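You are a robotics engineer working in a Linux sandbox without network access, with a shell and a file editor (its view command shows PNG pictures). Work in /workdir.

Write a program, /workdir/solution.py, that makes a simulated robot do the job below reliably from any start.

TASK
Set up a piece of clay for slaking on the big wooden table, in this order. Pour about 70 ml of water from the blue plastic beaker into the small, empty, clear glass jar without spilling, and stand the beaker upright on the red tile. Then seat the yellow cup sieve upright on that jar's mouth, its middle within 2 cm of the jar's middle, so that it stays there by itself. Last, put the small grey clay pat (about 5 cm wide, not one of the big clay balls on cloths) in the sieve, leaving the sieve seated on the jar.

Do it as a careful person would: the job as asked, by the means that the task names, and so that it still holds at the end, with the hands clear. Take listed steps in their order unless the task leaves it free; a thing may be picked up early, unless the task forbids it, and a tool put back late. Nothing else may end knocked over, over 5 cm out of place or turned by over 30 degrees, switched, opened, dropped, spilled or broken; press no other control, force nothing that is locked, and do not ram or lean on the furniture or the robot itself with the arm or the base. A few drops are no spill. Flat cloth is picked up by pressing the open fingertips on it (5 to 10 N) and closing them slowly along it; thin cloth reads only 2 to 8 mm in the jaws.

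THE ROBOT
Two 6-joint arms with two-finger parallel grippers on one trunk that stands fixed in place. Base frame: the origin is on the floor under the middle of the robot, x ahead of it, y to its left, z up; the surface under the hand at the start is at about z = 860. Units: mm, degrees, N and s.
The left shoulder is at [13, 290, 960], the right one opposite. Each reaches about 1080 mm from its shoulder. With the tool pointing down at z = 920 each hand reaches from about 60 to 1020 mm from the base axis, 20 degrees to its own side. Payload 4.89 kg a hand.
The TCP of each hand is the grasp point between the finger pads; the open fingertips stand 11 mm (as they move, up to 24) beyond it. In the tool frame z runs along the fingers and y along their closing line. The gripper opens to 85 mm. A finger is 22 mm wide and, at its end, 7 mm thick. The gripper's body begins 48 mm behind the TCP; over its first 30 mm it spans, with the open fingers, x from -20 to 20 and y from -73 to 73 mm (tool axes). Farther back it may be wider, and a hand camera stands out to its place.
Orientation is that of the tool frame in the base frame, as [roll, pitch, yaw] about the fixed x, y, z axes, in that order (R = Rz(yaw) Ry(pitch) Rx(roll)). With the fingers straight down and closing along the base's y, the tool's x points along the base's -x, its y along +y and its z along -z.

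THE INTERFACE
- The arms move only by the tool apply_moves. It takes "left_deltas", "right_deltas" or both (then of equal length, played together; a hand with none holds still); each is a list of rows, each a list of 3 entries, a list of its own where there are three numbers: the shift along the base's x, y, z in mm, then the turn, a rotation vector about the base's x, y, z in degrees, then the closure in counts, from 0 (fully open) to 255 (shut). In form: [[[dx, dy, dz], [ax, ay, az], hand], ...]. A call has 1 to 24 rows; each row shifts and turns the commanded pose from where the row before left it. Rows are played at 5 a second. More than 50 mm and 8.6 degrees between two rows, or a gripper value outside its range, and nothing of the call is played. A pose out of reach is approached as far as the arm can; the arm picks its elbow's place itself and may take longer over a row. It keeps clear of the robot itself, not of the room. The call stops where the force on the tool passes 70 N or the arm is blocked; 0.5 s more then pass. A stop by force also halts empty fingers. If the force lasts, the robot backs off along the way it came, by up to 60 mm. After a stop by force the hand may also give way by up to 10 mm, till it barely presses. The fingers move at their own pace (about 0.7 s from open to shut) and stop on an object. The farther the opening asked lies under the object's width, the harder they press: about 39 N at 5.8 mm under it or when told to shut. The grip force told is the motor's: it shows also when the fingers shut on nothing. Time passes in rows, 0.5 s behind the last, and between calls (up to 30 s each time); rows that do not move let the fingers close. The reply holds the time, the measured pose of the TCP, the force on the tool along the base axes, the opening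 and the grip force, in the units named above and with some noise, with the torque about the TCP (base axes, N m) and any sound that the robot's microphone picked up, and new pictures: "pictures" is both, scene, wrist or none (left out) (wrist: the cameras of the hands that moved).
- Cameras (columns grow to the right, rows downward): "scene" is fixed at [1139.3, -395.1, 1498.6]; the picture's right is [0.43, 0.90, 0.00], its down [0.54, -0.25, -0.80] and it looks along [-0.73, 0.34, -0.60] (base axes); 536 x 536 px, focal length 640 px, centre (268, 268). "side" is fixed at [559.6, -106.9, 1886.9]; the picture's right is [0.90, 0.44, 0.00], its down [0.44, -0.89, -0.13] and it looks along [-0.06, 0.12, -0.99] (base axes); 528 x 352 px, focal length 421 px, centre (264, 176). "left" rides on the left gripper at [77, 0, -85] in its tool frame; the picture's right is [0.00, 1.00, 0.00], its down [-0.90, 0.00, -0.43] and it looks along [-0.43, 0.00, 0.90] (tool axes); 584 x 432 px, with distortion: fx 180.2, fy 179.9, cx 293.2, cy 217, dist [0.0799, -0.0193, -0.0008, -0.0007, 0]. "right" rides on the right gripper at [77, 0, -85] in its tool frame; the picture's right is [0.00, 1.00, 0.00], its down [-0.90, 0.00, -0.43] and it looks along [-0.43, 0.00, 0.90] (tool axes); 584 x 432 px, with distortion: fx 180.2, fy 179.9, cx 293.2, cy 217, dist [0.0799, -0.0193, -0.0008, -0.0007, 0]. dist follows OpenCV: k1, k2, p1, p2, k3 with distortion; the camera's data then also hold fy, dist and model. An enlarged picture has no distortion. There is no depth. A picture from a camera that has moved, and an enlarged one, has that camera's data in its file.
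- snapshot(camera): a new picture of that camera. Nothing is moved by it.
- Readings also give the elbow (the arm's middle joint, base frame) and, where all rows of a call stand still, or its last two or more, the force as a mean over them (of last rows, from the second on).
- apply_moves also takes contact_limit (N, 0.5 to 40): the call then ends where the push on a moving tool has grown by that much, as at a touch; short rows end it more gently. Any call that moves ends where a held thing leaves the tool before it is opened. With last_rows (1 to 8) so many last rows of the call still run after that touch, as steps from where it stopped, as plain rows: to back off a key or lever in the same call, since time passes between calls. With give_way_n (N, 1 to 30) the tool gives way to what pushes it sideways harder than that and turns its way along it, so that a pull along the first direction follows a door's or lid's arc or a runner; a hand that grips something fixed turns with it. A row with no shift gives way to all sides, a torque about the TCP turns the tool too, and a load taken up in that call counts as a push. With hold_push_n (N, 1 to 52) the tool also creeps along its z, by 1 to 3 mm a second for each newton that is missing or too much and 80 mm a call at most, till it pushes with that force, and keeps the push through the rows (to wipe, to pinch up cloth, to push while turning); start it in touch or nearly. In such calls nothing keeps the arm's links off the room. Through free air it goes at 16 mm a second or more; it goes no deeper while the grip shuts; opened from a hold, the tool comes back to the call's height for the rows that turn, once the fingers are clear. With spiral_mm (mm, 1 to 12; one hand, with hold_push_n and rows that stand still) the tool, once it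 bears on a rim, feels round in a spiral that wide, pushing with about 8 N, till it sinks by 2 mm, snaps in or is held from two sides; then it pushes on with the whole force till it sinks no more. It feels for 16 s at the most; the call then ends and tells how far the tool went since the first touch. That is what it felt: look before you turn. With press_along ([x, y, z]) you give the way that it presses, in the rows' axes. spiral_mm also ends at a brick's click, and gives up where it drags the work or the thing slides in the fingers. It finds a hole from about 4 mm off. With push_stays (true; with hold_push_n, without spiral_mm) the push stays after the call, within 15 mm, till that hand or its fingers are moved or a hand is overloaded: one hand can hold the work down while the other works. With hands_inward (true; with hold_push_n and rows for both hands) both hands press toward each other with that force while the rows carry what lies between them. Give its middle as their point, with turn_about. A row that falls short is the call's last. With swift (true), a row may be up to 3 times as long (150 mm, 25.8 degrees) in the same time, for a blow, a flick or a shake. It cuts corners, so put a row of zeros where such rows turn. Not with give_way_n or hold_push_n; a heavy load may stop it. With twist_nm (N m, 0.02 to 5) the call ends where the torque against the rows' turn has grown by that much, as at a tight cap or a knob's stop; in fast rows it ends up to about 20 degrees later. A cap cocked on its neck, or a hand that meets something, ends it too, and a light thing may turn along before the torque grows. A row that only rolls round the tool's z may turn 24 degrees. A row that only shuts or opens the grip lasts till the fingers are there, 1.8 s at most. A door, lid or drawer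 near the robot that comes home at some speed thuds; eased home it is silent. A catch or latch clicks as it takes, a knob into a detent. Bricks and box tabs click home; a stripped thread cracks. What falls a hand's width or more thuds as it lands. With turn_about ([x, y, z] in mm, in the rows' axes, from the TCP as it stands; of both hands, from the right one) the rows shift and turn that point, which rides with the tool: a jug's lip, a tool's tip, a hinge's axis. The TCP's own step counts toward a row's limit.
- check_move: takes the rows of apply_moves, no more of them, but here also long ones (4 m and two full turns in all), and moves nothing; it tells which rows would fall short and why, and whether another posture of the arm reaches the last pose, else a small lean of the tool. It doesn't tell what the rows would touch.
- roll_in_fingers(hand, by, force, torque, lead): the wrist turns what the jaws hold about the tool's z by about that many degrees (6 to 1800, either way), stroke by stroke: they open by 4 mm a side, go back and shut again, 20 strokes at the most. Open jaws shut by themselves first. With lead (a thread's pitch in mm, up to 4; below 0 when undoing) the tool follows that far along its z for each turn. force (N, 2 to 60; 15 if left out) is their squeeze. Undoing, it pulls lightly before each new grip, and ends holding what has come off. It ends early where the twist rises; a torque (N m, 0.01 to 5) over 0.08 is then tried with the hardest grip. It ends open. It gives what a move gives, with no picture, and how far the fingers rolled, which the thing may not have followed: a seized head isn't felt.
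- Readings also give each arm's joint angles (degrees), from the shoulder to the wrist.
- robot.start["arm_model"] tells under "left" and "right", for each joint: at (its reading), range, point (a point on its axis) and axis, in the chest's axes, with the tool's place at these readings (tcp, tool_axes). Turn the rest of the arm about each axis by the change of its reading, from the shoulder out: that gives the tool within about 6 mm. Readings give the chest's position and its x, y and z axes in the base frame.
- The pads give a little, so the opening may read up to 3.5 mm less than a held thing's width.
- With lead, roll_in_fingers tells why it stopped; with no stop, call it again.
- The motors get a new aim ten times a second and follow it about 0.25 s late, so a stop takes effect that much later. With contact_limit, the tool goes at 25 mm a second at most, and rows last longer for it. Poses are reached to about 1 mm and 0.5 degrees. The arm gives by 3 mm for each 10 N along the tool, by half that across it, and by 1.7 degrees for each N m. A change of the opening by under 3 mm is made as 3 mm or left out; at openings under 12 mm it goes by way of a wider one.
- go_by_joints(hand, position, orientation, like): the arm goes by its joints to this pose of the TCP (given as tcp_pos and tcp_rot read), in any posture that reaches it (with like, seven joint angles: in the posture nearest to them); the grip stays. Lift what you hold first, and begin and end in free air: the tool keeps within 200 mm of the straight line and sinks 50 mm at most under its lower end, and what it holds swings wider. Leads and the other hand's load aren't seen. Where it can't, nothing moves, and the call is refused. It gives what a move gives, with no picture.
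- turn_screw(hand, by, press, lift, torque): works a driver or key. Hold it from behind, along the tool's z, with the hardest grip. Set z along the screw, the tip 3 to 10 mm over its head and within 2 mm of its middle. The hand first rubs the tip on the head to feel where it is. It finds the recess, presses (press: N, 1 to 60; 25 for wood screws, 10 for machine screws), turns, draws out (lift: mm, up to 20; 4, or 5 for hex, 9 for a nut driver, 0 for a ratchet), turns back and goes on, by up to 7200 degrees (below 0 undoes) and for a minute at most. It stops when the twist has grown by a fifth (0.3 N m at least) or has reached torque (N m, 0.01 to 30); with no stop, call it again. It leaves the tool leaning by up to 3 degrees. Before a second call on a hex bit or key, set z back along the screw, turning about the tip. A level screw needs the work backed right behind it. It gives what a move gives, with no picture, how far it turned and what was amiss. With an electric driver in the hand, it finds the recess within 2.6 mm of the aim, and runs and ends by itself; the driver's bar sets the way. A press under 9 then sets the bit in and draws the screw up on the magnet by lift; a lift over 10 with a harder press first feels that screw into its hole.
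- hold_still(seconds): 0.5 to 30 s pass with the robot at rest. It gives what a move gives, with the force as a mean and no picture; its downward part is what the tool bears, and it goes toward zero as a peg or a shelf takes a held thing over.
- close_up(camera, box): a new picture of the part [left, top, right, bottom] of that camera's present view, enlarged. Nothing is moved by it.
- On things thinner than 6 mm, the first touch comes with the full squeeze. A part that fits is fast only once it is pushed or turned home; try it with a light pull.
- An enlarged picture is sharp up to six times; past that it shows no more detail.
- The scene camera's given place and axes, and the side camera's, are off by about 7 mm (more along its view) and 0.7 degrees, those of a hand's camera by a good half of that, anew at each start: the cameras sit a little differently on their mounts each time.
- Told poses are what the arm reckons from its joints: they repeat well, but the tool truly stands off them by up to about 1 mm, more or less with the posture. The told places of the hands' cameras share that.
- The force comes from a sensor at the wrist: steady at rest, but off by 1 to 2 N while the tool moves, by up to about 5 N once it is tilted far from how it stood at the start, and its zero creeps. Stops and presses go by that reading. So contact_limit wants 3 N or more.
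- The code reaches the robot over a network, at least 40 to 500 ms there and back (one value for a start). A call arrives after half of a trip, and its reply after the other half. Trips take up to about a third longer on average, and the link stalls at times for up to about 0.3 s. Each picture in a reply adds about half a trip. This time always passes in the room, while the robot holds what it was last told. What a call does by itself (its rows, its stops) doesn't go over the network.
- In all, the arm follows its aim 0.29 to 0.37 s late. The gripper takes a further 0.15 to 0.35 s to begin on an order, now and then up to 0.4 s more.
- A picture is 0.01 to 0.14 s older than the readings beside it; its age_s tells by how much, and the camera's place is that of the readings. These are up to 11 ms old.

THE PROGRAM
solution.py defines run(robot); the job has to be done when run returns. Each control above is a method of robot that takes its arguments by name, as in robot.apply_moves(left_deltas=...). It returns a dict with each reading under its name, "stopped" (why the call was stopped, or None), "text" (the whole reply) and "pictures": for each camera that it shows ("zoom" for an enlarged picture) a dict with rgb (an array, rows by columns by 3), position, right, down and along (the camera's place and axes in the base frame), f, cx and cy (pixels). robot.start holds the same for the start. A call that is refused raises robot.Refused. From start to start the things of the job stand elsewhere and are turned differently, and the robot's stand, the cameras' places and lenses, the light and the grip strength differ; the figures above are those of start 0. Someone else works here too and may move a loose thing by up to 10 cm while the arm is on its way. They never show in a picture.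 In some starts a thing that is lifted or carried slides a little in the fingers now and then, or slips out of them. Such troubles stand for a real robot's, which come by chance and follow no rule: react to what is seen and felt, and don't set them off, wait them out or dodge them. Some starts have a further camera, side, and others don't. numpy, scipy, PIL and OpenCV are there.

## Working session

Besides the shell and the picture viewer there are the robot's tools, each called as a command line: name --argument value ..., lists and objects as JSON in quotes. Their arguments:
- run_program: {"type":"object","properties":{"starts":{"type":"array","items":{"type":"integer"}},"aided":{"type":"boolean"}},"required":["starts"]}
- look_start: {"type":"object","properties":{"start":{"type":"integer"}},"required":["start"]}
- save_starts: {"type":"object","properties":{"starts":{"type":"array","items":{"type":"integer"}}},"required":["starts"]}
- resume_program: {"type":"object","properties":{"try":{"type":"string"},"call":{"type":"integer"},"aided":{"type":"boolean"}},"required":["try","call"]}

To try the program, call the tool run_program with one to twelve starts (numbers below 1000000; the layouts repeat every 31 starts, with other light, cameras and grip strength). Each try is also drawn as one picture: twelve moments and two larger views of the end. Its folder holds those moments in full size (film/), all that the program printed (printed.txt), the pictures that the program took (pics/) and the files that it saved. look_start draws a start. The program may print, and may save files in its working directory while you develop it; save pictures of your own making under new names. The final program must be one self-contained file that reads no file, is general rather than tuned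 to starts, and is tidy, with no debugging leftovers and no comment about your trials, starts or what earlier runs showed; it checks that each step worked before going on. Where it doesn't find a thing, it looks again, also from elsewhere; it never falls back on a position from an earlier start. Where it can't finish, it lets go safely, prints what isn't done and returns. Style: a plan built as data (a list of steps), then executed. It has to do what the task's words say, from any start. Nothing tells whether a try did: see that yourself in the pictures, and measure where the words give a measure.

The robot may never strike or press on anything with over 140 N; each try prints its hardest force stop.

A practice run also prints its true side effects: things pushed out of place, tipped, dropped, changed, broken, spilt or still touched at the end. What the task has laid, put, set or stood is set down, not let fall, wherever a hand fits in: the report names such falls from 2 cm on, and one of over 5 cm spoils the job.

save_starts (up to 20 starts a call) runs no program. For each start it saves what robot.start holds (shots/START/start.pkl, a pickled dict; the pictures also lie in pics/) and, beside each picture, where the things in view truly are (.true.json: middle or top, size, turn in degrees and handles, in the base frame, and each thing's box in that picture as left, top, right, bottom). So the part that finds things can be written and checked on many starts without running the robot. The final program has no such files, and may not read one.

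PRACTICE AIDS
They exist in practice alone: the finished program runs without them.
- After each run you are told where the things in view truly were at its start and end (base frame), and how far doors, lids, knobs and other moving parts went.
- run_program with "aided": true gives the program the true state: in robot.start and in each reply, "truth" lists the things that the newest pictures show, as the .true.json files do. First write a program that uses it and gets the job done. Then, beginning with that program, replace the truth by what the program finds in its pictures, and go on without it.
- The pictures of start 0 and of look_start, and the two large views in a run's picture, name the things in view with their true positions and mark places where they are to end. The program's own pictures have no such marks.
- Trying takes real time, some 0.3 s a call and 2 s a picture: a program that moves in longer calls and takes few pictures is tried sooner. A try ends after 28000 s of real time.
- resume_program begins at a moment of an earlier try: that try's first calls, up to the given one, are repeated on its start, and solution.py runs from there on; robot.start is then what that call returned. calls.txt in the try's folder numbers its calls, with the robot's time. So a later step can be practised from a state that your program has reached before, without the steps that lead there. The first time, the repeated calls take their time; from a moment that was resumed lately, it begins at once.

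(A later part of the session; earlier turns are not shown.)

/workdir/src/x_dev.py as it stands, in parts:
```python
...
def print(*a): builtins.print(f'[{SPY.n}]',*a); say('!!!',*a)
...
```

```bash
cd /workdir; cat src/f_job.py
```

```text
# -------------------------------------------------------------------------------------------- the job

# Poses of the right hand as (x, y, z, heading, pitch); the left hand uses their mirror images.
PARKING = (468, -610, 1230, 160, 0)
SWEEP = ((470, -470, 1230, 180, 0), (290, -30, 1200, 180, 0), (600, -130, 1180, 270, 0),
         (700, -100, 1150, 180, 15), (600, 20, 1150, 90, 0))
HEADINGS = range(0, 360, 15)

# ways: (cost, the point of the thing aimed at, how far the TCP stays behind it, roll, pitch)
# opening: on the way in; widths: what the jaws read on the thing; release: by how much they open to let go
# tips: by how much the thing may be tipped when it is put down
Grip = namedtuple("Grip", "ways opening widths release tips")
GRIPS = {
    "beaker": Grip([(0, (-8, 0, 64), 0, 0, -50)], 85, (66, 82), 20, (0,)),
    "sieve": Grip([(0, (0, side * 43, 41), 0, -side * 13.2, 0) for side in (1, -1)], 36, (1.2, 9), 26, (0,)),
    "pat": Grip([(abs(pitch) / 3, (0, 0, 14), 15, 0, pitch) for pitch in (10, -10, 22, -22)],
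                80, (42, 60), 5, (0, 12, -12)),
}
# The height of a thing's foot over the foot of what bears it.
SEATS = {"tile": 9.0, "jar": 58.0, "sieve": 4.0}
# Open fingers wedge in the sieve's cone unless they let go of the pat this far over the mesh.
PAT_CLEARANCE = 26.0
# A pour is stopped with the water this high over the lip, and accepted this far short of the dose.
POUR_HEAD = 3.8
DOSE_SLACK = 7.0
# A thing that has slid this far in the fingers is set down and gripped anew.
SLIDE_LIMIT = 9.0


class Job:
    def __init__(self, robot):
        self.room = Room()
        self.places = self.room.places
        self.hand, self.idle = Hand(robot, "right", self.room), Hand(robot, "left", self.room)
        self.hand.other, self.idle.other = self.idle, self.hand
        for hand in (self.hand, self.idle):
            self.room.carve(View(robot.start["pictures"][hand.name], hand.mount))
        self.room.settle()
        self.view = None
        self.held = self.hold = self.first_hold = self.first_gap = None
        self.water = self.water_at_first = None

    # Looking

    def sweep(self):
        """Park the idle arm, look over the whole table and calibrate the working hand's camera on its grain."""
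        def go(hand, x, y, z, heading, pitch):
            hand.travel(hand.arm.pose([x, y * hand.arm.side, z], heading * hand.arm.side, 0, pitch))

        go(self.idle, *PARKING)
        views = []
        for station in SWEEP:
            go(self.hand, *station)
            views.append(self.hand.look())
        self.hand.mount, matches = mount_error(views)
        if matches < 100:
            raise Setback("the table's grain does not show")
        for view in views:
            self.room.carve(view)
        self.room.settle()
        return views

    def survey(self):
        views = self.sweep()
        for name in PROFILES:
            self.search(name, views)
        self.room.settle()

    def search(self, name, views):
        """Try the likeliest places on the whole table."""
        if not any(self.inspect(name, guess) for guess in candidates(views, name, np.array([560, 0, TABLE]), 460)):
            raise Setback(f"the {name} is not to be seen")

    def find(self, name):
        """Find a thing anew: where it was, on the table around there, or anywhere."""
        place = self.places[name]
        if self.inspect(name, place) or place[2] > TABLE + 2 and self.inspect(name, np.r_[place[:2], TABLE, 0, 0]):
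            return
        self.put_aside()
        self.search(name, self.sweep())
        raise Setback(f"the {name} had gone from its place")

    def vantages(self, name, guess):
        """Options for looking at a thing from above it or, so that a load stays low, from beside it."""
        hand, top = self.hand, guess[:3] + HEIGHT[name] * UP
        if not self.held:
            return [(pitch / 3 + abs(side) / 10, hand.arm.pose_of(top - axes @ aim, axes)[None], heading)
                    for heading in HEADINGS for pitch in (0, 15, 30) for side in (0, 80, -80)
                    for axes, aim in [(tool_axes([0, 0, 0, heading, 0, pitch]), (35, side, 220 - abs(side) / 2))]]
        here = np.r_[hand.pose[:4], self.upright_lean()]
        low = hand.carry_height(here)
        poses = np.array([[*(top + reach * bearing(side))[:2], low + rise, heading, *here[4:]]
                          for side in range(0, 360, 30) for reach in range(100, 250, 30)
                          for rise in (0, 30, 60, 90) for heading in HEADINGS])
        hidden = 1 - hand.shown(poses, placed(body_points(name)[::6], guess))
        costs = 100 * hidden + (poses[:, 2] - low) / 3 + np.linalg.norm(poses[:, :2] - here[:2], axis=1) / 20
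        return [(costs[k], line(pose, np.r_[pose[:2], low, pose[3:]]), pose[3])
                for k in np.argsort(costs)[:500] if hidden[k] < 0.25 for pose in [hand.arm.pose(poses[k, :3], *poses[k, 3:])]]

    def inspect(self, name, guess):
        """Look for a thing near a guess from close by, from up to three sides."""
        options = self.vantages(name, guess)
        for attempt in range(3):
            try:
                path, used = self.hand.choose(options)
            except NoWay:
                if attempt:
                    break
                raise
            self.hand.travel(path[0])
            if self.spot(name, guess):
                return True
            options = [option for option in options if bearing(option[2]) @ bearing(used) < 0.7]
        return False

    def spot(self, name, guess):
        """Whether the camera shows the thing at or near a guess from where it is; if so, its place is noted."""
        def shows_at(rough):
            self.view = self.close_up(view, name, rough)
            place = locate(self.view, name, rough)
            # The slanting view past a load is the less exact, so it only overrules a place that is clearly wrong.
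            if place is not None and not (self.held and np.linalg.norm(place - self.places[name]) < 6):
                self.places[name] = place
            return place is not None

        view = self.hand.look()
        return shows_at(guess) or any(map(shows_at, candidates([view], name, guess[:3], 140)))

    def close_up(self, view, name, place):
        margin = 14 if self.held == name else 25
        return self.hand.zoom(view, placed(np.vstack([ring(r + margin, z) for r, z in PROFILES[name]]), place))

    def check_place(self, name):
        """Make sure that what shows of a thing beside the held one is where it was last seen."""
        place = self.places[name]
        shown = self.hand.shown(self.hand.pose[None], placed(ring(RADIUS[name], HEIGHT[name]), place))[0]
        if shown > 0.25:
            seen, share = measure(self.close_up(self.hand.look(), name, place), name, place, STANDING)
            if share < 0.45 * shown or np.linalg.norm(seen - place) > 8:
                raise Setback(f"the {name} has moved")
            if share > 0.4:
                self.places[name] = seen

    # Holding

    def held_place(self):
        position, axes = self.hand.frame
        return np.r_[position + axes @ self.hold[0], swing(UP, axes @ self.hold[1])[:2]]

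    def note_hold(self, place):
        """Remember how the held thing sits in the tool, and cover it with balls for the path planning."""
        position, axes = self.hand.frame
        self.hold = (place[:3] - position) @ axes, turn([*place[3:5], 0])[:, 2] @ axes
        radii, heights = np.transpose(PROFILES[self.held])
        shell = np.vstack([ring(np.interp(z, heights, radii) - 4, z, 12) for z in np.linspace(6, heights[-1] - 6, 4)])
        self.hand.load = np.c_[(placed(shell, place) - position) @ axes, np.full(len(shell), 8.0)]

    def drop_hold(self, foot):
        self.places[self.held] = np.r_[foot, 0, 0]
        self.held, self.hand.load = None, np.zeros((0, 4))

    def check_hold(self):
        """Measure how the thing sits in the fingers by now, and make sure that it is still held well."""
        hand, name = self.hand, self.held
        view, place = hand.look(), self.held_place()
        if not GRIPS[name].widths[0] < hand.gap < GRIPS[name].widths[1]:
            self.drop_hold(np.r_[place[:2], TABLE])
            raise Setback(f"the {name} is not in the fingers")
        if name == "beaker":
            place, share, water = gauge(self.close_up(view, name, place), place)
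            self.water = water or self.water
        elif name == "sieve":
            place, share = measure(self.close_up(view, name, place), name, place, LOOSE)
        else:
            share = float(hand.gap > self.first_gap - 3)
        if share > 0.5:
            self.note_hold(place)
        if share <= 0.5 or np.linalg.norm(self.hold[0] - self.first_hold[0]) > SLIDE_LIMIT:
            raise Setback(f"the {name} has slid in the fingers")

    def upright_lean(self):
        """The tool's roll and pitch at which the held thing is upright."""
        position, axes = self.hand.frame
        return self.hand.arm.pose_of(position, turn(swing(axes @ self.hold[1], UP)) @ axes)[4:]

    # Picking up and putting down

    def take(self, name):
        """Pick a thing up, looking at it anew on the way in, and hold it upright."""
        if self.held == name:
            self.check_hold()
            return
        hand, grip = self.hand, GRIPS[name]

        def grasp(heading, way):
            _, point, behind, roll, pitch = way
            place = self.places[name]
            axes = turn([*place[3:], 0]) @ tool_axes([0, 0, 0, heading, roll, pitch])
            return backed(hand.arm.pose_of(placed(turn(heading * UP) @ point, place), axes), behind)

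        def lift(heading, way):
            raised = shifted(grasp(heading, way), CARRY * UP)
            return raised, hand.arm.pose(raised[:3], heading, *way[3:])

        def approach(*choice):
            return line(backed(grasp(*choice), 100), grasp(*choice), *lift(*choice))

        def close_in():
            paths = {(heading, way): approach(heading, way) for way in grip.ways for heading in HEADINGS}
            path, choice = hand.choose([(choice[1][0] - path[-1, 2], path, choice) for choice, path in paths.items()], [name])
            hand.travel(path[0])
            hand.grip(grip.opening)
            for distance in (45, 30):
                expected = self.places[name]
                seen = self.spot(name, expected)
                if not seen or np.linalg.norm(self.places[name] - expected) > 12:
                    hand.move(path[0], hand.SLOW)
                    self.find(name)
                    return None
                hand.move(backed(grasp(*choice), distance), hand.SLOW)
            if hand.feel(grasp(*choice), hand.SLOW, 10) > 4:
                raise Setback(f"the fingers met something on the way to the {name}")
            return lift(*choice)

        way_up = next(filter(None, (close_in() for _ in range(4))), None)
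        if way_up is None:
            raise Setback(f"the {name} does not stay where it was seen")
        self.held, self.first_gap = name, hand.grip(0)
        self.note_hold(self.places.pop(name))
        self.first_hold = self.hold
        hand.follow(line(hand.pose, *way_up), hand.SLOW)
        self.check_hold()

    def set_down(self, base=None, spot=None):
        """Lower the held thing until it stands on a base or on a spot of the table, let go and draw back."""
        hand, name, grip = self.hand, self.held, GRIPS[self.held]
        drop = PAT_CLEARANCE if base == "sieve" else 0
        hover = CARRY + (HEIGHT[base] - SEATS[base] - drop if base else 0)

        def foot():
            return self.places[base][:3] + SEATS[base] * UP if base else spot

        def seated(heading, tip, lean):
            axes = tool_axes([0, 0, 0, heading, lean[0], lean[1] + tip])
            middle = self.hold[0] + self.hold[1] * HEIGHT[name] / 2
            return hand.arm.pose_of(foot() + (drop + HEIGHT[name] / 2) * UP - axes @ middle, axes)

        def descent(heading, tip, lean):
            pose = seated(heading, tip, lean)
            return line(shifted(pose, hover * UP), pose, backed(pose, 70))

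        lean = self.upright_lean()
        path, choice = hand.choose([(abs(tip) / 2, descent(heading, tip, lean), (heading, tip))
                                    for tip in grip.tips for heading in HEADINGS],
                                   [base, "jar"] if base == "sieve" else [base])
        hand.travel(path[0])
        if base:
            self.check_hold()
            self.check_place(base)
        goal = seated(*choice, self.upright_lean())
        hand.move(shifted(goal, hover * UP), hand.SLOW)
        if base == "sieve":
            off = hand.feel(goal, hand.GENTLE, 4)
        else:
            off = hand.feel(shifted(goal, 5 * UP), hand.GENTLE, 4)
            off = off + 5 if off > 2 else hand.feel(shifted(goal, -6 * UP), hand.CREEP, 3) - 6
        if base and not -5 < off < 15:
            hand.move(path[0], hand.SLOW)
            raise Setback(f"the {name} does not come to rest where it should")
        opening = min(hand.gap + grip.release, 85)
        for _ in range(3):
            if hand.grip(opening) > opening - 1.5:
                break
            hand.grip(0)
            hand.move(shifted(hand.pose, 4 * UP), hand.GENTLE)
        self.drop_hold(foot())
        hand.back_off()

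    def put_aside(self):
        """Set what is held down on the nearest free spot of the table."""
        if not self.held:
            return
        hand, place = self.hand, self.held_place()
        if lean_of(place) > 15:
            hand.move(np.r_[hand.pose[:3] + 35 * UP, hand.pose[3], self.upright_lean()], hand.SLOW)
        spots = level_grid(place, 240, 20, TABLE).reshape(-1, 3)
        gaps = self.room.gaps(np.c_[spots + 10 * UP, np.full(len(spots), RADIUS[self.held])])
        costs = np.linalg.norm(spots - place[:3], axis=1) - 5 * np.minimum(gaps, 45) + 5 * np.maximum(270 - spots[:, 0], 0)
        self.set_down(spot=spots[costs.argmin()])

    def rests_on(self, name, base):
        """Whether a fresh look shows the one thing seated on the other."""
        seat = self.places[base] + np.r_[SEATS[base] * UP, 0, 0]
        if self.held or np.linalg.norm((self.places[name] - seat)[:2]) > 40:
            return False
        if name == "pat":
            return self.inspect(base, self.places[base]) and pat_share(self.view, self.places[base]) > 0.55
        if not self.inspect(name, seat):
            return False
        if name == "beaker":
            seat, share = measure_tile(self.view, self.places[base])
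            if share < 0.15:
                return False
        return np.linalg.norm((self.places[name] - seat)[:2]) < 10 and lean_of(self.places[name]) < 6

    def stack(self, name, base):
        """Set one thing on another, unless it is there, and see that it stays."""
        if self.rests_on(name, base):
            return
        self.take(name)
        self.find(base)
        self.set_down(base)
        if not self.rests_on(name, base):
            raise Setback(f"the {name} does not rest on the {base}")

    # Pouring

    def pouring_path(self, heading, skew, first, last, step=2.0):
        """Poses that tilt the beaker from beside the jar, its lip going low over the jar's middle.

        skew turns the way it tips against the hand's heading.
        """
        upright = tool_axes([0, 0, 0, heading, *self.upright_lean()])
        toward = bearing(heading + skew)
        lip = self.hold[0] + (HEIGHT["beaker"] * UP + LIP_RADIUS * toward) @ upright
        poses = []
        for tilt in np.linspace(first, last, math.ceil(abs(last - first) / step) + 1):
            wall_clears = HEIGHT["jar"] + 8 + max(40.5 / math.tan(math.radians(max(tilt - 3, 1))), 0)
            aim = np.interp(tilt, (0, 38), (-70, 4)) * toward + min(HEIGHT["beaker"] + CARRY, wall_clears) * UP
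            axes = turn(np.cross(UP, toward) * tilt) @ upright
            poses.append(self.hand.arm.pose_of(self.places["jar"][:3] + aim - axes @ lip, axes))
        return np.array(poses)

    def tip_out(self, keep):
        """Pour into the jar until the beaker keeps only so much."""
        hand = self.hand
        self.find("jar")
        ready, last = tilt_for(self.water, 0) - 12, tilt_for(keep, POUR_HEAD)
        path, choice = hand.choose([(abs(skew) / 2, self.pouring_path(heading, skew, 0, last + 3, 12), (heading, skew))
                                    for skew in (0, 25, -25, 50, -50) for heading in range(0, 360, 10)], ["jar"])

        def tilt(start, end, pace):
            hand.follow(line(hand.pose, *self.pouring_path(*choice, start, end)), pace)

        hand.travel(path[0])
        self.check_hold()
        self.check_place("jar")
        tilt(0, ready, hand.TIPPING)
        self.check_hold()
        self.check_place("jar")
        tilt(ready, last, hand.POURING)
        hand.rest(2.0)
        self.water = keep
        tilt(last, 0, hand.TIPPING)
        hand.rest(1.0)
        self.check_hold()

    def pour(self):
        """Pour, gauge by the beaker's level what has gone, and top up if that is too little."""
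        self.take("beaker")
        if self.water is None:
            raise Setback("the water line in the beaker does not show")
        self.water_at_first = self.water_at_first or self.water
        keep = self.water_at_first - DOSE
        for _ in range(3):
            if self.water > keep + DOSE_SLACK:
                self.tip_out(keep)
        if self.water > keep + DOSE_SLACK:
            raise Setback("too little water has gone into the jar")

    # Recovering

    def recover(self, swap):
        """Set down what is held and bring the hand clear; change hands if this one cannot reach."""
        hand = self.hand
        hand.rest(1.0)
        if self.held:
            with contextlib.suppress(Setback):
                self.check_hold()
        if self.held:
            self.put_aside()
        elif hand.pose[2] < TABLE + 180:
            if hand.gap > 1:
                hand.grip(min(hand.gap + 20, 85))
            hand.back_off()
        if swap:
            self.hand, self.idle = self.idle, self.hand
            self.sweep()


Step = namedtuple("Step", "aim action things")
PLAN = [
    Step("find the things on the table", Job.survey, ()),
    Step("pour 70 ml into the jar", Job.pour, ()),
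    Step("stand the beaker on the tile", Job.stack, ("beaker", "tile")),
    Step("seat the sieve on the jar", Job.stack, ("sieve", "jar")),
    Step("put the pat in the sieve", Job.stack, ("pat", "sieve")),
    Step("see that the sieve still sits on the jar", Job.stack, ("sieve", "jar")),
    Step("see that the beaker still stands on the tile", Job.stack, ("beaker", "tile")),
]
ATTEMPTS = 8


def carry_out(job, step, failures):
    """Try a step until it has checked out; returns whether it did."""
    for _ in range(ATTEMPTS):
        try:
            step.action(job, *step.things)
            return True
        except failures as setback:
            print(f"Could not yet {step.aim}: {setback}")
            with contextlib.suppress(*failures):
                job.recover(swap=isinstance(setback, NoWay))
    return False


def run(robot):
    job, failures = Job(robot), (Setback, robot.Refused)
    for index, step in enumerate(PLAN):
        if not carry_out(job, step, failures):
            print("Not done:", "; ".join(left.aim for left in PLAN[index:]))
            return
    print(f"Done, with about {job.water_at_first - job.water:.0f} ml in the jar.")
```

```bash
cd /workdir; cat src/e_hand.py; cat src/c_arm.py; cat src/d_room.py; cat src/a_head.py
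```

```text
class Hand:
    """One arm with its camera: plans collision-free paths, plays them and takes pictures."""

    # Paces, as the most that a row shifts and turns.
    BRISK, CARRYING, TIPPING, POURING = (45.0, 8.0), (18.0, 6.0), (28.0, 7.0), (20.0, 3.0)
    SLOW, GENTLE, CREEP = (10.0, 3.0), (2.5, 1.0), (1.0, 1.0)

    def __init__(self, robot, name, room):
        self.robot, self.name, self.room = robot, name, room
        self.arm = Arm(robot.start, name)
        self.reply = robot.start
        self.closure = 0
        self.mount = np.zeros(6)
        self.other = None
        self.load = np.zeros((0, 4))
        (position, axes), picture = self.frame, robot.start["pictures"][name]
        in_tool = {key: picture[key] @ axes for key in ("right", "down", "along")}
        self.eye = View({**picture, **in_tool, "position": (picture["position"] - position) @ axes}, self.mount)

    def reading(self, key):
        return np.array(self.reply[f"{self.name}_{key}"], float)

    @property
    def gap(self):
        return float(self.reading("finger_gap"))

    @property
    def frame(self):
        return self.reading("tcp_pos"), Rotation.from_euler("xyz", self.reading("tcp_rot"), degrees=True).as_matrix()

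    @property
    def pose(self):
        return self.arm.pose_of(*self.frame)

    def carry_height(self, pose):
        """The TCP's height at which the load, leaning as in a pose, just clears the table."""
        return TABLE + CARRY - np.min(self.load[:, :3] @ tool_axes(pose)[2] - self.load[:, 3] + 2)

    def shown(self, poses, points):
        """For each pose, the share of the points that the camera would show past the gripper and its load."""
        free = np.ones(self.eye.rgb.shape[:2], np.float32)
        for part in (GRIPPER_CORNERS, self.load[:, :3]):
            cover = cv2.convexHull(self.eye.project(part).astype(np.int32))
            cv2.polylines(cv2.fillConvexPoly(free, cover, 0), [cover], True, 0, 20)
        return self.eye.sample(free, (points - poses[:, None, :3]) @ tool_axes(poses)).mean(axis=1)

    def balls(self, poses):
        """Whether a path is in reach, and balls that cover the arm's parts, the gripper, the fingers and the load."""
        position, axes = poses[:, :3], tool_axes(poses)
        reached, _, twist, upper, fore, wrists = self.arm.solve(position, axes)

        def carried(local):
            centres = position[:, None] + local[:, :3] @ axes.transpose(0, 2, 1)
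            return np.dstack([centres, np.broadcast_to(local[:, 3], centres.shape[:2])])

        reached = reached.all() and np.all(abs(np.diff(twist)) < 90)
        return reached, upper, fore, wrists, carried(HAND_BALLS), carried(FINGER_BALLS), carried(self.load)

    def clearance(self, path, near=()):
        """The least gap along a path, very negative if it is out of reach; the gripper may come close to `near`."""
        reached, upper, fore, wrists, gripper, fingers, load = self.balls(path)
        if not reached:
            return -1000.0
        body, front = np.hstack([wrists, gripper]), np.hstack([wrists, gripper, fingers, load])
        other = np.hstack([*self.other.balls(self.other.pose[None])[1:], COLUMN[None]])
        return min(self.room.gaps(np.hstack([fore, wrists])).min(),
                   self.room.gaps(gripper, near).min(),
                   self.room.gaps(np.hstack([fingers, load]), near).min() + 10,
                   np.min(body[..., 2] - body[..., 3]) - TABLE,
                   np.min(fingers[..., 2] - fingers[..., 3]) - TABLE + 20,
                   np.min(load[..., 0], initial=math.inf) - Room.CORNER[0] + 25,
                   gaps_between(front, upper).min() - 10,
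                   gaps_between(np.hstack([upper, fore, front]), other).min() - 20)

    def way_to(self, goal):
        """The lowest roomy path that swings round the arm's base, or None.  A load goes round things, not over."""
        start, loaded = self.pose, len(self.load) > 0
        level = line(start, goal)
        ends = level[[0, -1], :2] - self.arm.base[:2]
        span = np.linspace(*np.linalg.norm(ends, axis=1), len(level))
        angle = np.linspace(*np.arctan2(ends[:, 1], ends[:, 0]), len(level))
        arc = self.arm.base[:2] + span[:, None] * np.c_[np.cos(angle), np.sin(angle)]
        bow = np.outer(1 - np.linspace(-1, 1, len(level)) ** 2, unit((ends[1] - ends[0])[::-1] * [1, -1] + 1e-9))
        heights = np.full(len(level), self.carry_height(start)) if loaded else level[:, 2].copy()
        rises = sorted({0, 25, 50, 80, 115, 150, max(goal[2] - heights.min(), 0)})
        detours = sorted(range(-210, 211, 35), key=abs) if loaded else [0]
        at_start = self.clearance(start[None])
        roomy = min(24 if loaded else 33, at_start - 5, self.clearance(goal[None]) - 5)
        best, best_gap = None, min(5, at_start - 2) - 3
        for rise, detour in itertools.product(rises, detours):
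            level[:, :3] = np.c_[arc + detour * bow, np.maximum(heights, heights.min() + rise)]
            path = line(start, *level, goal)
            gap = self.clearance(path)
            if gap > min(best_gap + 3, max(roomy, 5)):
                best, best_gap = path, gap
                if gap > roomy:
                    break
        return best

    def travel(self, goal):
        path = self.way_to(goal)
        if path is None:
            raise NoWay(f"the {self.name} arm has no free way")
        self.follow(path, self.CARRYING if len(self.load) else self.BRISK)

    def choose(self, options, near=()):
        """Of (cost, path, label) options, the roomiest and handiest whose start the hand can get to."""
        heading = self.pose[3]
        rated = [(self.clearance(path, near), cost + abs(path[0, 3] - heading) / 40, path, label)
                 for cost, path, label in options]
        for gap, _, path, label in sorted(rated, key=lambda option: option[1] - min(option[0], 35))[:20]:
            if gap > 3 and self.way_to(path[0]) is not None:
                return path, label
        raise NoWay(f"the {self.name} arm has no room for the move")

    def rows(self, path, pace):
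        """Calls of at most 24 rows along a path, each easing in and out."""
        turns = Rotation.from_matrix(tool_axes(path))
        steps = np.maximum(np.linalg.norm(np.diff(path[:, :3], axis=0), axis=1) / pace[0],
                           np.degrees((turns[1:] * turns[:-1].inv()).magnitude()) / pace[1])
        clock = np.r_[0, np.cumsum(steps + 1e-9)]
        calls = math.ceil(clock[-1] / 21)
        count = math.ceil(clock[-1] / calls) + 2
        speed = np.minimum(np.minimum(np.arange(count), np.arange(count)[::-1]) + 1, 3)
        if speed.max() / speed.sum() * clock[-1] / calls > 1:
            speed = np.ones(count)
        for k in range(calls):
            times = (k + np.r_[0, np.cumsum(speed)] / speed.sum()) * clock[-1] / calls
            poses = np.array([np.interp(times, clock, column) for column in path.T]).T
            turns = Rotation.from_matrix(tool_axes(poses))
            yield [[shift.tolist(), rotation.tolist(), self.closure] for shift, rotation in
                   zip(np.diff(poses[:, :3], axis=0), (turns[1:] * turns[:-1].inv()).as_rotvec(degrees=True))]

    def play(self, rows, **options):
        self.reply = self.robot.apply_moves(**{f"{self.name}_deltas": rows}, pictures="none", **options)
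        return self.reply["stopped"]

    def follow(self, path, pace):
        for rows in self.rows(path, pace):
            stopped = self.play(rows)
            if stopped:
                raise Setback(stopped)
        if np.linalg.norm(self.frame[0] - path[-1, :3]) > 8:
            raise Setback(f"the {self.name} hand fell short of its aim")

    def move(self, goal, pace):
        self.follow(line(self.pose, goal), pace)

    def feel(self, goal, pace, force):
        """Go straight toward a pose until something pushes back; returns the way that is left."""
        for rows in self.rows(line(self.pose, goal), pace):
            if self.play(rows, contact_limit=force):
                break
        return np.linalg.norm(self.frame[0] - goal[:3])

    def back_off(self):
        """Draw the empty hand back along its fingers, as far as it reaches."""
        for distance in (100, 70, 40):
            path = line(self.pose, backed(self.pose, distance))
            if self.balls(path)[0]:
                self.follow(path, self.SLOW)
                return

    def grip(self, gap):
        """Drive the fingers toward an opening and return the one they come to."""
        self.closure = int(np.clip(round(255 * (1 - gap / 85.0)), 0, 255))
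        self.play([[[0, 0, 0], [0, 0, 0], self.closure]] * 3)
        return self.gap

    def rest(self, seconds):
        self.reply = self.robot.hold_still(seconds=seconds)

    def look(self):
        self.rest(0.5)
        return View(self.robot.snapshot(camera=self.name)["pictures"][self.name], self.mount)

    def zoom(self, view, points):
        """An enlarged picture of the part of the present view that holds the points."""
        size = np.array(view.rgb.shape[1::-1], float)
        pixels = np.clip(view.project(points).reshape(-1, 2), 0, size)
        half = size * np.clip(np.max(np.ptp(pixels, axis=0) / size), 1 / 6, 1) / 2
        middle = np.clip((pixels.min(axis=0) + pixels.max(axis=0)) / 2, half, size - half)
        box = [int(round(edge)) for edge in (*(middle - half), *(middle + half))]
        return View(self.robot.close_up(camera=self.name, box=box)["pictures"]["zoom"], self.mount)


# ------------------------------------------------------------------------------------ arms and motion

TOOL_DOWN = np.diag([1.0, -1.0, -1.0])
COLUMN = np.array([[-70.0, 0.0, z, 45.0] for z in range(860, 1500, 50)])
FINGER_BALLS = np.array([[0, side * y, z, r] for side in (1, -1)
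                         for y, z, r in ((46, 2, 13), (48, -18, 14), (60, -40, 16), (59, -66, 17))], float)
HAND_BALLS = np.array([[0, 0, -88, 36], [0, 0, -120, 40], [0, 0, -160, 42], [0, 0, -200, 42], [0, 0, -242, 45],
                       [0, 0, -275, 42], [77, 0, -90, 25], [-42, 0, -92, 24]], float)
GRIPPER_CORNERS = np.array([[a * x, b * y, z] for a in (1, -1) for b in (1, -1)
                            for x, y, z in ((11, 55, 18), (20, 73, -48), (20, 40, -70))], float)


def tool_axes(poses):
    poses = np.asarray(poses, float)
    zero = np.zeros_like(poses[..., 3])
    heading = turn(np.stack([zero, zero, poses[..., 3]], -1))
    return heading @ turn(np.stack([poses[..., 4], poses[..., 5], zero], -1)) @ TOOL_DOWN


def shifted(pose, shift):
    return np.r_[pose[:3] + shift, pose[3:]]


def backed(pose, distance):
    """The pose drawn back along the fingers."""
    return shifted(pose, -distance * tool_axes(pose)[:, 2])


def line(*poses):
    """A finely sampled path through the poses."""
    path = [poses[0]]
    for a, b in zip(poses, poses[1:]):
        count = math.ceil(max(np.linalg.norm((b - a)[:3]) / 20, np.linalg.norm((b - a)[3:]) / 5, 1))
        path.extend(np.linspace(a, b, count + 1)[1:])


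class Arm:
    """Closed-form kinematics of one arm in its elbow-up posture, with its links as balls."""

    def __init__(self, start, name):
        model = start["arm_model"][name]
        point, axis = np.array(model["point"]), np.array(model["axis"])
        self.name = name
        self.side = axis[0][2]
        self.base = point[0] + start["chest position"]
        self.ranges = np.array(model["range"])[[1, 3, 4, 6]] + [[4, -4], [10, -8], [6, -6], [6, -6]]
        self.upper = np.linalg.norm(np.cross(point[3] - point[1], axis[1]))
        self.fore = np.linalg.norm(point[4] - point[3])
        self.offset = (point[5] - point[0]) @ axis[1]
        link = (point[6] - point[5]) @ axis[5]
        self.link = abs(link)
        self.tool = np.linalg.norm(model["tcp"] - point[5] - link * axis[5])

    def solve(self, position, axes):
        """For many tool poses: whether each is in reach, the plane's bearing, the last joint, the links' balls."""
        x, z = axes[:, :, 0], axes[:, :, 2]
        wrist = position - self.tool * z
        out = wrist - self.base
        span = np.hypot(out[:, 0], out[:, 1])
        plane = np.arctan2(out[:, 1], out[:, 0]) - np.arcsin(np.clip(self.offset / span, -1, 1))
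        ahead = np.c_[np.cos(plane), np.sin(plane), 0 * plane]
        across = np.cross(UP, ahead)
        link = unit(np.cross(z, across))
        knee = wrist - self.link * link
        end = knee - self.offset * across
        r, h = dot(end - self.base, ahead), (end - self.base)[:, 2]
        bend = np.arccos(np.clip((r * r + h * h - self.upper ** 2 - self.fore ** 2) / (2 * self.upper * self.fore), -1, 1))
        lift = np.arctan2(r, h) - np.arctan2(self.fore * np.sin(bend), self.upper + self.fore * np.cos(bend))
        flex = lift + bend + np.pi / 2 - np.arctan2(dot(link, ahead), link[:, 2])
        twist = np.arctan2(dot(np.cross(x, link), z), -dot(link, x))
        joints = np.degrees(np.c_[lift, bend, flex, twist])
        reached = np.all((joints > self.ranges[:, 0]) & (joints < self.ranges[:, 1]), axis=1)
        reached &= (span > abs(self.offset) + 90) & (abs(dot(z, across)) < 0.93) & (abs(plane) < 1.6)
        elbow = self.base + self.upper * (ahead * np.sin(lift)[:, None] + UP * np.cos(lift)[:, None])

        def balls(a, b, count, radius):
            centres = np.linspace(a, b, count, axis=1)
            return np.dstack([centres, np.full(centres.shape[:2], radius)])

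        shoulder = self.base + 0 * elbow
        upper = np.hstack([balls(shoulder - 80 * UP, shoulder, 2, 70), balls(shoulder, elbow, 8, 60)
                           + np.c_[self.offset * across, 0 * span][:, None]])
        wrists = np.hstack([balls(wrist - 50 * link, knee - 35 * link, 3, 44),
                            balls(knee, end - 25 * self.side * across, 4, 45)])
        return reached, np.degrees(plane), joints[:, 3], upper, balls(elbow, end, 9, 43), wrists

    def pose_of(self, position, axes):
        """The pose vector of a tool frame, its heading unwrapped to the last joint's range."""
        lean = swing(-UP, axes[:, 2])
        x = turn(-lean) @ axes[:, 0]
        heading = math.degrees(math.atan2(x[1], x[0]))
        _, plane, twist, *_ = self.solve(position[None], axes[None])
        heading += 360 * round((plane[0] + 180 - twist[0] - heading) / 360)
        return np.r_[position, heading, (turn(-heading * UP) @ lean)[:2]]

    def pose(self, position, heading, roll=0.0, pitch=0.0):
        return self.pose_of(np.asarray(position, float), tool_axes([0, 0, 0, heading, roll, pitch]))


def gaps_between(a, b):
    """The least gap between two sets of balls, pose by pose."""
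    distance = np.linalg.norm(a[:, :, None, :3] - b[:, None, :, :3], axis=-1)
    return (distance - a[:, :, None, 3] - b[:, None, :, 3]).min(axis=(1, 2))


class Room:
    """What stands on the table: the job's things as cylinders, all else as a hull carved from the views."""

    CELL = 10.0
    CORNER = np.array([190.0, -850.0, TABLE + 10])
    SHAPE = (90, 170, 20)

    def __init__(self):
        self.places = {}
        self.unseen = np.ones(self.SHAPE, bool)
        self.cells = self.CORNER + self.CELL * np.moveaxis(np.indices(self.SHAPE), 0, -1)
        self.field = None

    def carve(self, view):
        """Cells through which a view shows bare table are empty."""
        self.unseen[self.unseen] = view.sample(view.bare_table(3).astype(np.float32), self.cells[self.unseen]) < 0.9

    def settle(self):
        """Turn the hull into a distance field, leaving out the job's things and what has no support."""
        for name, place in self.places.items():
            self.unseen[np.linalg.norm(self.cells[:, :, 0, :2] - place[:2], axis=-1) < RADIUS[name] + 25] = False
        solid = self.unseen.copy()
        solid[:, :, 0] = ndimage.binary_opening(solid[:, :, 0], np.ones((2, 2)))
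        for k in range(1, self.SHAPE[2]):
            solid[:, :, k] &= ndimage.binary_dilation(solid[:, :, k - 1], iterations=2)
        solid = np.pad(solid, ((0, 0), (0, 0), (0, 15)))
        self.field = ndimage.distance_transform_edt(~solid) * self.CELL - self.CELL / 2

    def gaps(self, balls, ignore=()):
        """The gap between each ball and the nearest thing other than the table."""
        index = (balls[..., :3] - self.CORNER) / self.CELL
        inside = np.clip(index, 0, np.array(self.field.shape) - 1)
        gap = ndimage.map_coordinates(self.field, np.moveaxis(inside, -1, 0), order=1)
        gap = np.hypot(np.maximum(gap, 0), np.linalg.norm(index - inside, axis=-1) * self.CELL)
        for name, foot in self.places.items():
            if name not in ignore:
                beside = np.linalg.norm(balls[..., :2] - foot[:2], axis=-1) - RADIUS[name]
                above = balls[..., 2] - foot[2] - HEIGHT[name]
                gap = np.minimum(gap, np.hypot(np.maximum(beside, 0), np.maximum(above, 0)))
        return gap - balls[..., 3]

"""Set up clay for slaking: pour 70 ml into the jar, seat the sieve on it, put the clay pat in the sieve.

Units are mm, degrees and ml.  A tool pose is the 6-vector (x, y, z, heading, roll, pitch): the heading is
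the bearing of the hand camera's side of the tool, roll and pitch lean the tool away from straight down.
"""
import contextlib
import itertools
import math
from collections import namedtuple

import cv2
import numpy as np
from scipy import ndimage, optimize
from scipy.spatial.transform import Rotation

TABLE = 860.0
UP = np.array([0.0, 0.0, 1.0])
DOSE = 70.0

# Outlines of the round things, as (radius, height) rings from the foot up.
PROFILES = {
    "beaker": ((35.0, 0.0), (42.8, 88.0), (42.8, 92.2), (39.8, 100.0)),
    "jar": ((40.0, 0.0), (40.0, 45.0), (36.5, 58.0)),
    "sieve": ((35.0, 0.0), (45.8, 46.0)),
    "pat": ((17.0, 0.0), (24.0, 5.0), (26.3, 14.0), (24.0, 23.0), (17.0, 28.0)),
    "tile": ((55.0, 0.0), (55.0, 9.0)),
}
RADIUS = {name: max(r for r, _ in rings) for name, rings in PROFILES.items()}
HEIGHT = {name: rings[-1][1] for name, rings in PROFILES.items()}
TILE_SIDE = 90.0
# A load is carried no higher than this over what lies under it, so that it comes to no harm if it slips.
CARRY = 22.0


class Setback(Exception):
    """A step did not work out."""


class NoWay(Setback):
    """The working arm cannot get there."""


def bearing(degrees):
    return np.array([math.cos(math.radians(degrees)), math.sin(math.radians(degrees)), 0.0])


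def unit(v):
    return v / np.linalg.norm(v, axis=-1, keepdims=True)


def dot(a, b):
    return np.sum(a * b, axis=-1)


def turn(vector):
    return Rotation.from_rotvec(vector, degrees=True).as_matrix()


def swing(a, b):
    """The shortest rotation vector that takes direction a to direction b."""
    axis = np.cross(a, b)
    size = np.linalg.norm(axis)
    return axis * math.degrees(math.atan2(size, a @ b)) / max(size, 1e-9)
```

```bash
cd /workdir; ls runs/014_start11 runs/014_start11/pics | head -120; sed -n 108,130p runs/014_start11/calls.txt; cat runs/014_start11/printed.txt; cat src/x_dev.py
```

```text
runs/014_start11:
calls.txt
film
film.png
log.pkl
pics
printed.txt
solution.py
trace.txt

runs/014_start11/pics:
000_left.json
000_left.png
000_right.json
000_right.png
000_scene.json
000_scene.png
000_side.json
000_side.png
005_right.json
005_right.png
009_right.json
009_right.png
013_right.json
013_right.png
017_right.json
017_right.png
021_right.json
021_right.png
025_right.json
025_right.png
026_zoom.json
026_zoom.png
030_right.json
030_right.png
031_zoom.json
031_zoom.png
035_right.json
035_right.png
036_zoom.json
036_zoom.png
040_right.json
040_right.png
041_zoom.json
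041_zoom.png
045_right.json
045_right.png
046_zoom.json
046_zoom.png
051_right.json
051_right.png
052_zoom.json
052_zoom.png
056_right.json
056_right.png
057_zoom.json
057_zoom.png
065_right.json
065_right.png
066_zoom.json
066_zoom.png
070_right.json
070_right.png
071_zoom.json
071_zoom.png
075_right.json
075_right.png
076_zoom.json
076_zoom.png
078_right.json
078_right.png
079_zoom.json
079_zoom.png
083_right.json
083_right.png
084_zoom.json
084_zoom.png
086_right.json
086_right.png
087_zoom.json
087_zoom.png
095_right.json
095_right.png
096_zoom.json
096_zoom.png
098_right.json
098_right.png
099_zoom.json
099_zoom.png
103_right.json
103_right.png
104_zoom.json
104_zoom.png
108_right.json
108_right.png
109_zoom.json
109_zoom.png
119_right.json
119_right.png
120_zoom.json
120_zoom.png
125_right.json
125_right.png
126_zoom.json
126_zoom.png
129_right.json
129_right.png
130_zoom.json
130_zoom.png
137_right.json
137_right.png
138_zoom.json
138_zoom.png
142_right.json
142_right.png
143_zoom.json
143_zoom.png
146_right.json
146_right.png
147_zoom.json
108 184.7 s apply_moves
109 187.0 s apply_moves
110 188.9 s apply_moves
111 190.2 s hold_still
112 190.5 s snapshot
113 191.0 s close_up
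114 197.2 s apply_moves
115 198.5 s hold_still
116 198.9 s snapshot
117 199.3 s close_up
118 204.0 s apply_moves
119 205.3 s hold_still
120 205.7 s snapshot
121 206.1 s close_up
122 208.2 s hold_still
123 209.5 s hold_still
124 209.9 s snapshot
125 210.3 s close_up
126 215.6 s apply_moves
127 217.2 s apply_moves
128 218.8 s apply_moves
129 220.8 s apply_moves
130 224.4 s apply_moves
[118] MOVED jar [ 806. -115.  860.    0.] -> [ 867. -160.  860.    0.] tcp [768.0, -98.4, 981.8]
[121] Could not yet seat the sieve on the jar: the sieve has slid in the fingers
[213] Done, with about 74 ml in the jar.
[213] real 1217 cpu 37


import pickle, time, builtins
NAMES={'beaker':'empty casting beaker','jar':'slip jar','tile':'glazed tile','sieve':'cup sieve','pat':'clay pat'}
JOB=[]; TR=open('trace.txt','w',buffering=1)
def say(*a): builtins.print(*a,file=TR)
def print(*a): builtins.print(f'[{SPY.n}]',*a); say('!!!',*a)
def HELD(): return JOB[0].held if JOB else None
_init=Job.__init__
def init(s,r): JOB[:]=[s]; s.held=None; _init(s,r)
Job.__init__=init
TRUTH={}; LOG=[]; CLOCK=[0]; TAKEN=set()
def note_truth(reply):
    CLOCK[0]=reply.get('clock',CLOCK[0]); TAKEN.add(HELD())
    for t in reply.get('truth',[]) or []:
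        for k,n in NAMES.items():
            if t['name']==n:
                new=np.r_[t['centre'][:2],t['foot_top_z'][0],t.get('tilt',0)]
                if k in TRUTH and k not in TAKEN and np.linalg.norm(new[:2]-TRUTH[k][:2])>8: print('MOVED',k,TRUTH[k],'->',new,'tcp',reply.get('right_tcp_pos'))
                TRUTH[k]=new
class Spy:
    def __init__(s,r): s._r=r; s.start=r.start; s.Refused=r.Refused; note_truth(r.start); s.n=0
    def __getattr__(s,k):
        f=getattr(s._r,k)
        def g(**kw):
            r=f(**kw); s.n+=1; note_truth(r)
            if r.get('stopped'): say(f'   [{s.n}] stopped:',r['stopped'][:90],r['right_tcp_pos'])
            return r
        return g
_measure=measure
def measure(view,name,guess,spread):
    p,sh=_measure(view,name,guess,spread)
    T=TRUTH.get(name)
    if spread is LOOSE or spread is STANDING or spread is LEANING and sh>.4: say(f'   [{SPY.n} t{CLOCK[0]:.0f}] {name} {"loose" if spread is LOOSE else "lean" if spread is LEANING else "stand"} share {sh:.2f} at {p.round(1)} guess-off {(guess-p)[:3].round(0)}', '' if T is None else f'ERR {(p[:3]-T[:3]).round(1)} tilt {T[3]}')
    LOG.append((SPY.n,name,guess,spread,T,JOB[0].hand.mount,view.told[0],view.focal[0],p,sh))
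    return p,sh
_me=mount_error
def mount_error(views):
    m,n=_me(views); say('   mount',m.round(2),n); return m,n
_feel=Hand.feel
def feel(s,goal,pace,force):
    left=_feel(s,goal,pace,force); say('   feel left',round(left,1),'force',s.reading('ft_force'),'pose',s.pose.round(1)); return left
Hand.feel=feel
_grip=Hand.grip
def grip(s,gap):
    g=_grip(s,gap); say('   grip',round(float(gap),1),'->',g,s.reading('grasp_force'),s.reading('ft_force')); return g
Hand.grip=grip
_follow=Hand.follow
def follow(s,path,pace):
    if len(s.load) and pace is Hand.CARRYING: say(f'   [{SPY.n}] carry {np.linalg.norm(np.diff(path[:,:3],axis=0),axis=1).sum():.0f} mm, median foot {np.median(path[:,2])-s.carry_height(path[0])+CARRY:.0f} max {path[:,2].max()-s.carry_height(path[0])+CARRY:.0f}, turn {path[-1,3]-path[0,3]:.0f}, gap {s.clearance(path):.0f}')
    _follow(s,path,pace)
Hand.follow=follow
_shown=Hand.shown
def shown(s,poses,points):
    r=_shown(s,poses,points)
    if len(poses)==1: say('   shown',r.round(2))
    return r
Hand.shown=shown
def scene_zoom(X,rad,cam='scene'):
    v=View(SPY.start['pictures'][cam],np.zeros(6)); u=v.project(np.array([X],float))[0]; r=v.focal[0]*rad/np.linalg.norm(X-v.position)
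    H,W=v.rgb.shape[:2]
    try: SPY.close_up(camera=cam,box=[int(max(0,u[0]-r)),int(max(0,u[1]-r)),int(min(W,u[0]+r)),int(min(H,u[1]+r))])
    except Exception as e: say(e)

_gauge=gauge
def gauge(view,guess):
    p,sh,w=_gauge(view,guess); T=TRUTH.get('beaker')
    say(f'   [{SPY.n} t{CLOCK[0]:.0f}] GAUGE {p.round(1)} share {sh:.2f} water {w if w is None else round(w,1)} moved-in-hand {(p-guess).round(1)} truth {T}'); return p,sh,w
_ps=pat_share
def pat_share(v,s):
    r=_ps(v,s); say('   pat share',round(r,2)); return r
def traced(cls,k):
    f=getattr(cls,k)
    def g(s,*a,**kw):
        say(f' > {k}',[x if isinstance(x,str) else np.round(x,1) for x in a if isinstance(x,(str,float)) ],f'[{SPY.n} t{CLOCK[0]:.0f} real {time.time()-T0:.0f}]')
        r=f(s,*a,**kw)
        if isinstance(r,(bool,np.bool_)): say(f' < {k}',r)
        return r
    setattr(cls,k,g)
for k in ('sweep','take','set_down','rests_on','check_place','tip_out','recover','find','search'): traced(Job,k)
_choose=Hand.choose
def choose(s,options,near=()):
    p,l=_choose(s,options,near); say('   choose',s.name,l,'gap',round(s.clearance(p,near)),p[0].round(0)); return p,l
Hand.choose=choose
_run=run
def run(robot):
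    global SPY,T0
    np.set_printoptions(suppress=True,linewidth=200,legacy='1.25')
    SPY=Spy(robot); T0=time.time()
    try: _run(SPY)
    finally:
        pickle.dump(LOG,open('log.pkl','wb')); print('real',round(time.time()-T0),'cpu',round(time.process_time()))
```

```bash
cd /workdir; cat mont.py; python3 - <<'E'
from PIL import Image
d='runs/014_start11/pics/'
import os
fs=sorted(f for f in os.listdir(d) if f.endswith('png'))
print(fs[60:100])
E
ls runs/014_start11/film
```

```text
import sys,cv2,numpy as np
def mont(files,out,cols,scale=1.0,labels=None):
    ims=[f if isinstance(f,np.ndarray) else cv2.imread(f) for f in files]
    ims=[cv2.resize(i,None,fx=scale,fy=scale,interpolation=cv2.INTER_AREA if scale<1 else cv2.INTER_CUBIC) for i in ims]
    h=max(i.shape[0] for i in ims); w=max(i.shape[1] for i in ims)
    rows=(len(ims)+cols-1)//cols
    M=np.zeros((rows*h,cols*w,3),np.uint8)
    for k,i in enumerate(ims):
        r,c=divmod(k,cols); M[r*h:r*h+i.shape[0],c*w:c*w+i.shape[1]]=i
        lab=labels[k] if labels else (files[k][-28:] if isinstance(files[k],str) else str(k))
        cv2.putText(M,str(lab),(c*w+3,r*h+14),cv2.FONT_HERSHEY_SIMPLEX,0.45,(0,0,0),3)
        cv2.putText(M,str(lab),(c*w+3,r*h+14),cv2.FONT_HERSHEY_SIMPLEX,0.45,(255,255,255),1)
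    cv2.imwrite(out,M)
if __name__=='__main__':
    mont(sys.argv[4:],sys.argv[1],int(sys.argv[2]),float(sys.argv[3]))
['168_zoom.png', '174_right.png', '176_zoom.png', '179_right.png', '180_zoom.png', '181_zoom.png', '185_right.png', '186_zoom.png', '187_zoom.png', '190_right.png', '191_zoom.png', '193_right.png', '194_zoom.png', '203_right.png', '204_zoom.png', '209_right.png', '210_zoom.png', '213_right.png', '214_zoom.png', '221_right.png', '224_right.png', '225_zoom.png', '229_right.png', '231_right.png', '232_zoom.png', '240_right.png', '241_zoom.png', '244_right.png', '245_zoom.png', '248_right.png', '249_zoom.png']
00_0s.png
01_17s.png
02_44s.png
03_66s.png
04_85s.png
05_112s.png
06_140s.png
07_175s.png
08_208s.png
09_246s.png
10_307s.png
11_355s.png
```

```bash
cd /workdir; ls runs/014_start11/pics | grep png | sed -n 44,64p; d=runs/014_start11/pics; python3 mont.py v/m.png 3 0.9 $d/137_right.png $d/142_right.png $d/143_zoom.png $d/146_right.png $d/147_zoom.png $d/1[5][0-9]_right.png runs/014_start11/film/08_208s.png
```

```text
119_right.png
120_zoom.png
125_right.png
126_zoom.png
129_right.png
130_zoom.png
137_right.png
138_zoom.png
142_right.png
143_zoom.png
146_right.png
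147_zoom.png
151_right.png
152_zoom.png
162_right.png
163_zoom.png
167_right.png
168_zoom.png
174_right.png
176_zoom.png
179_right.png
```

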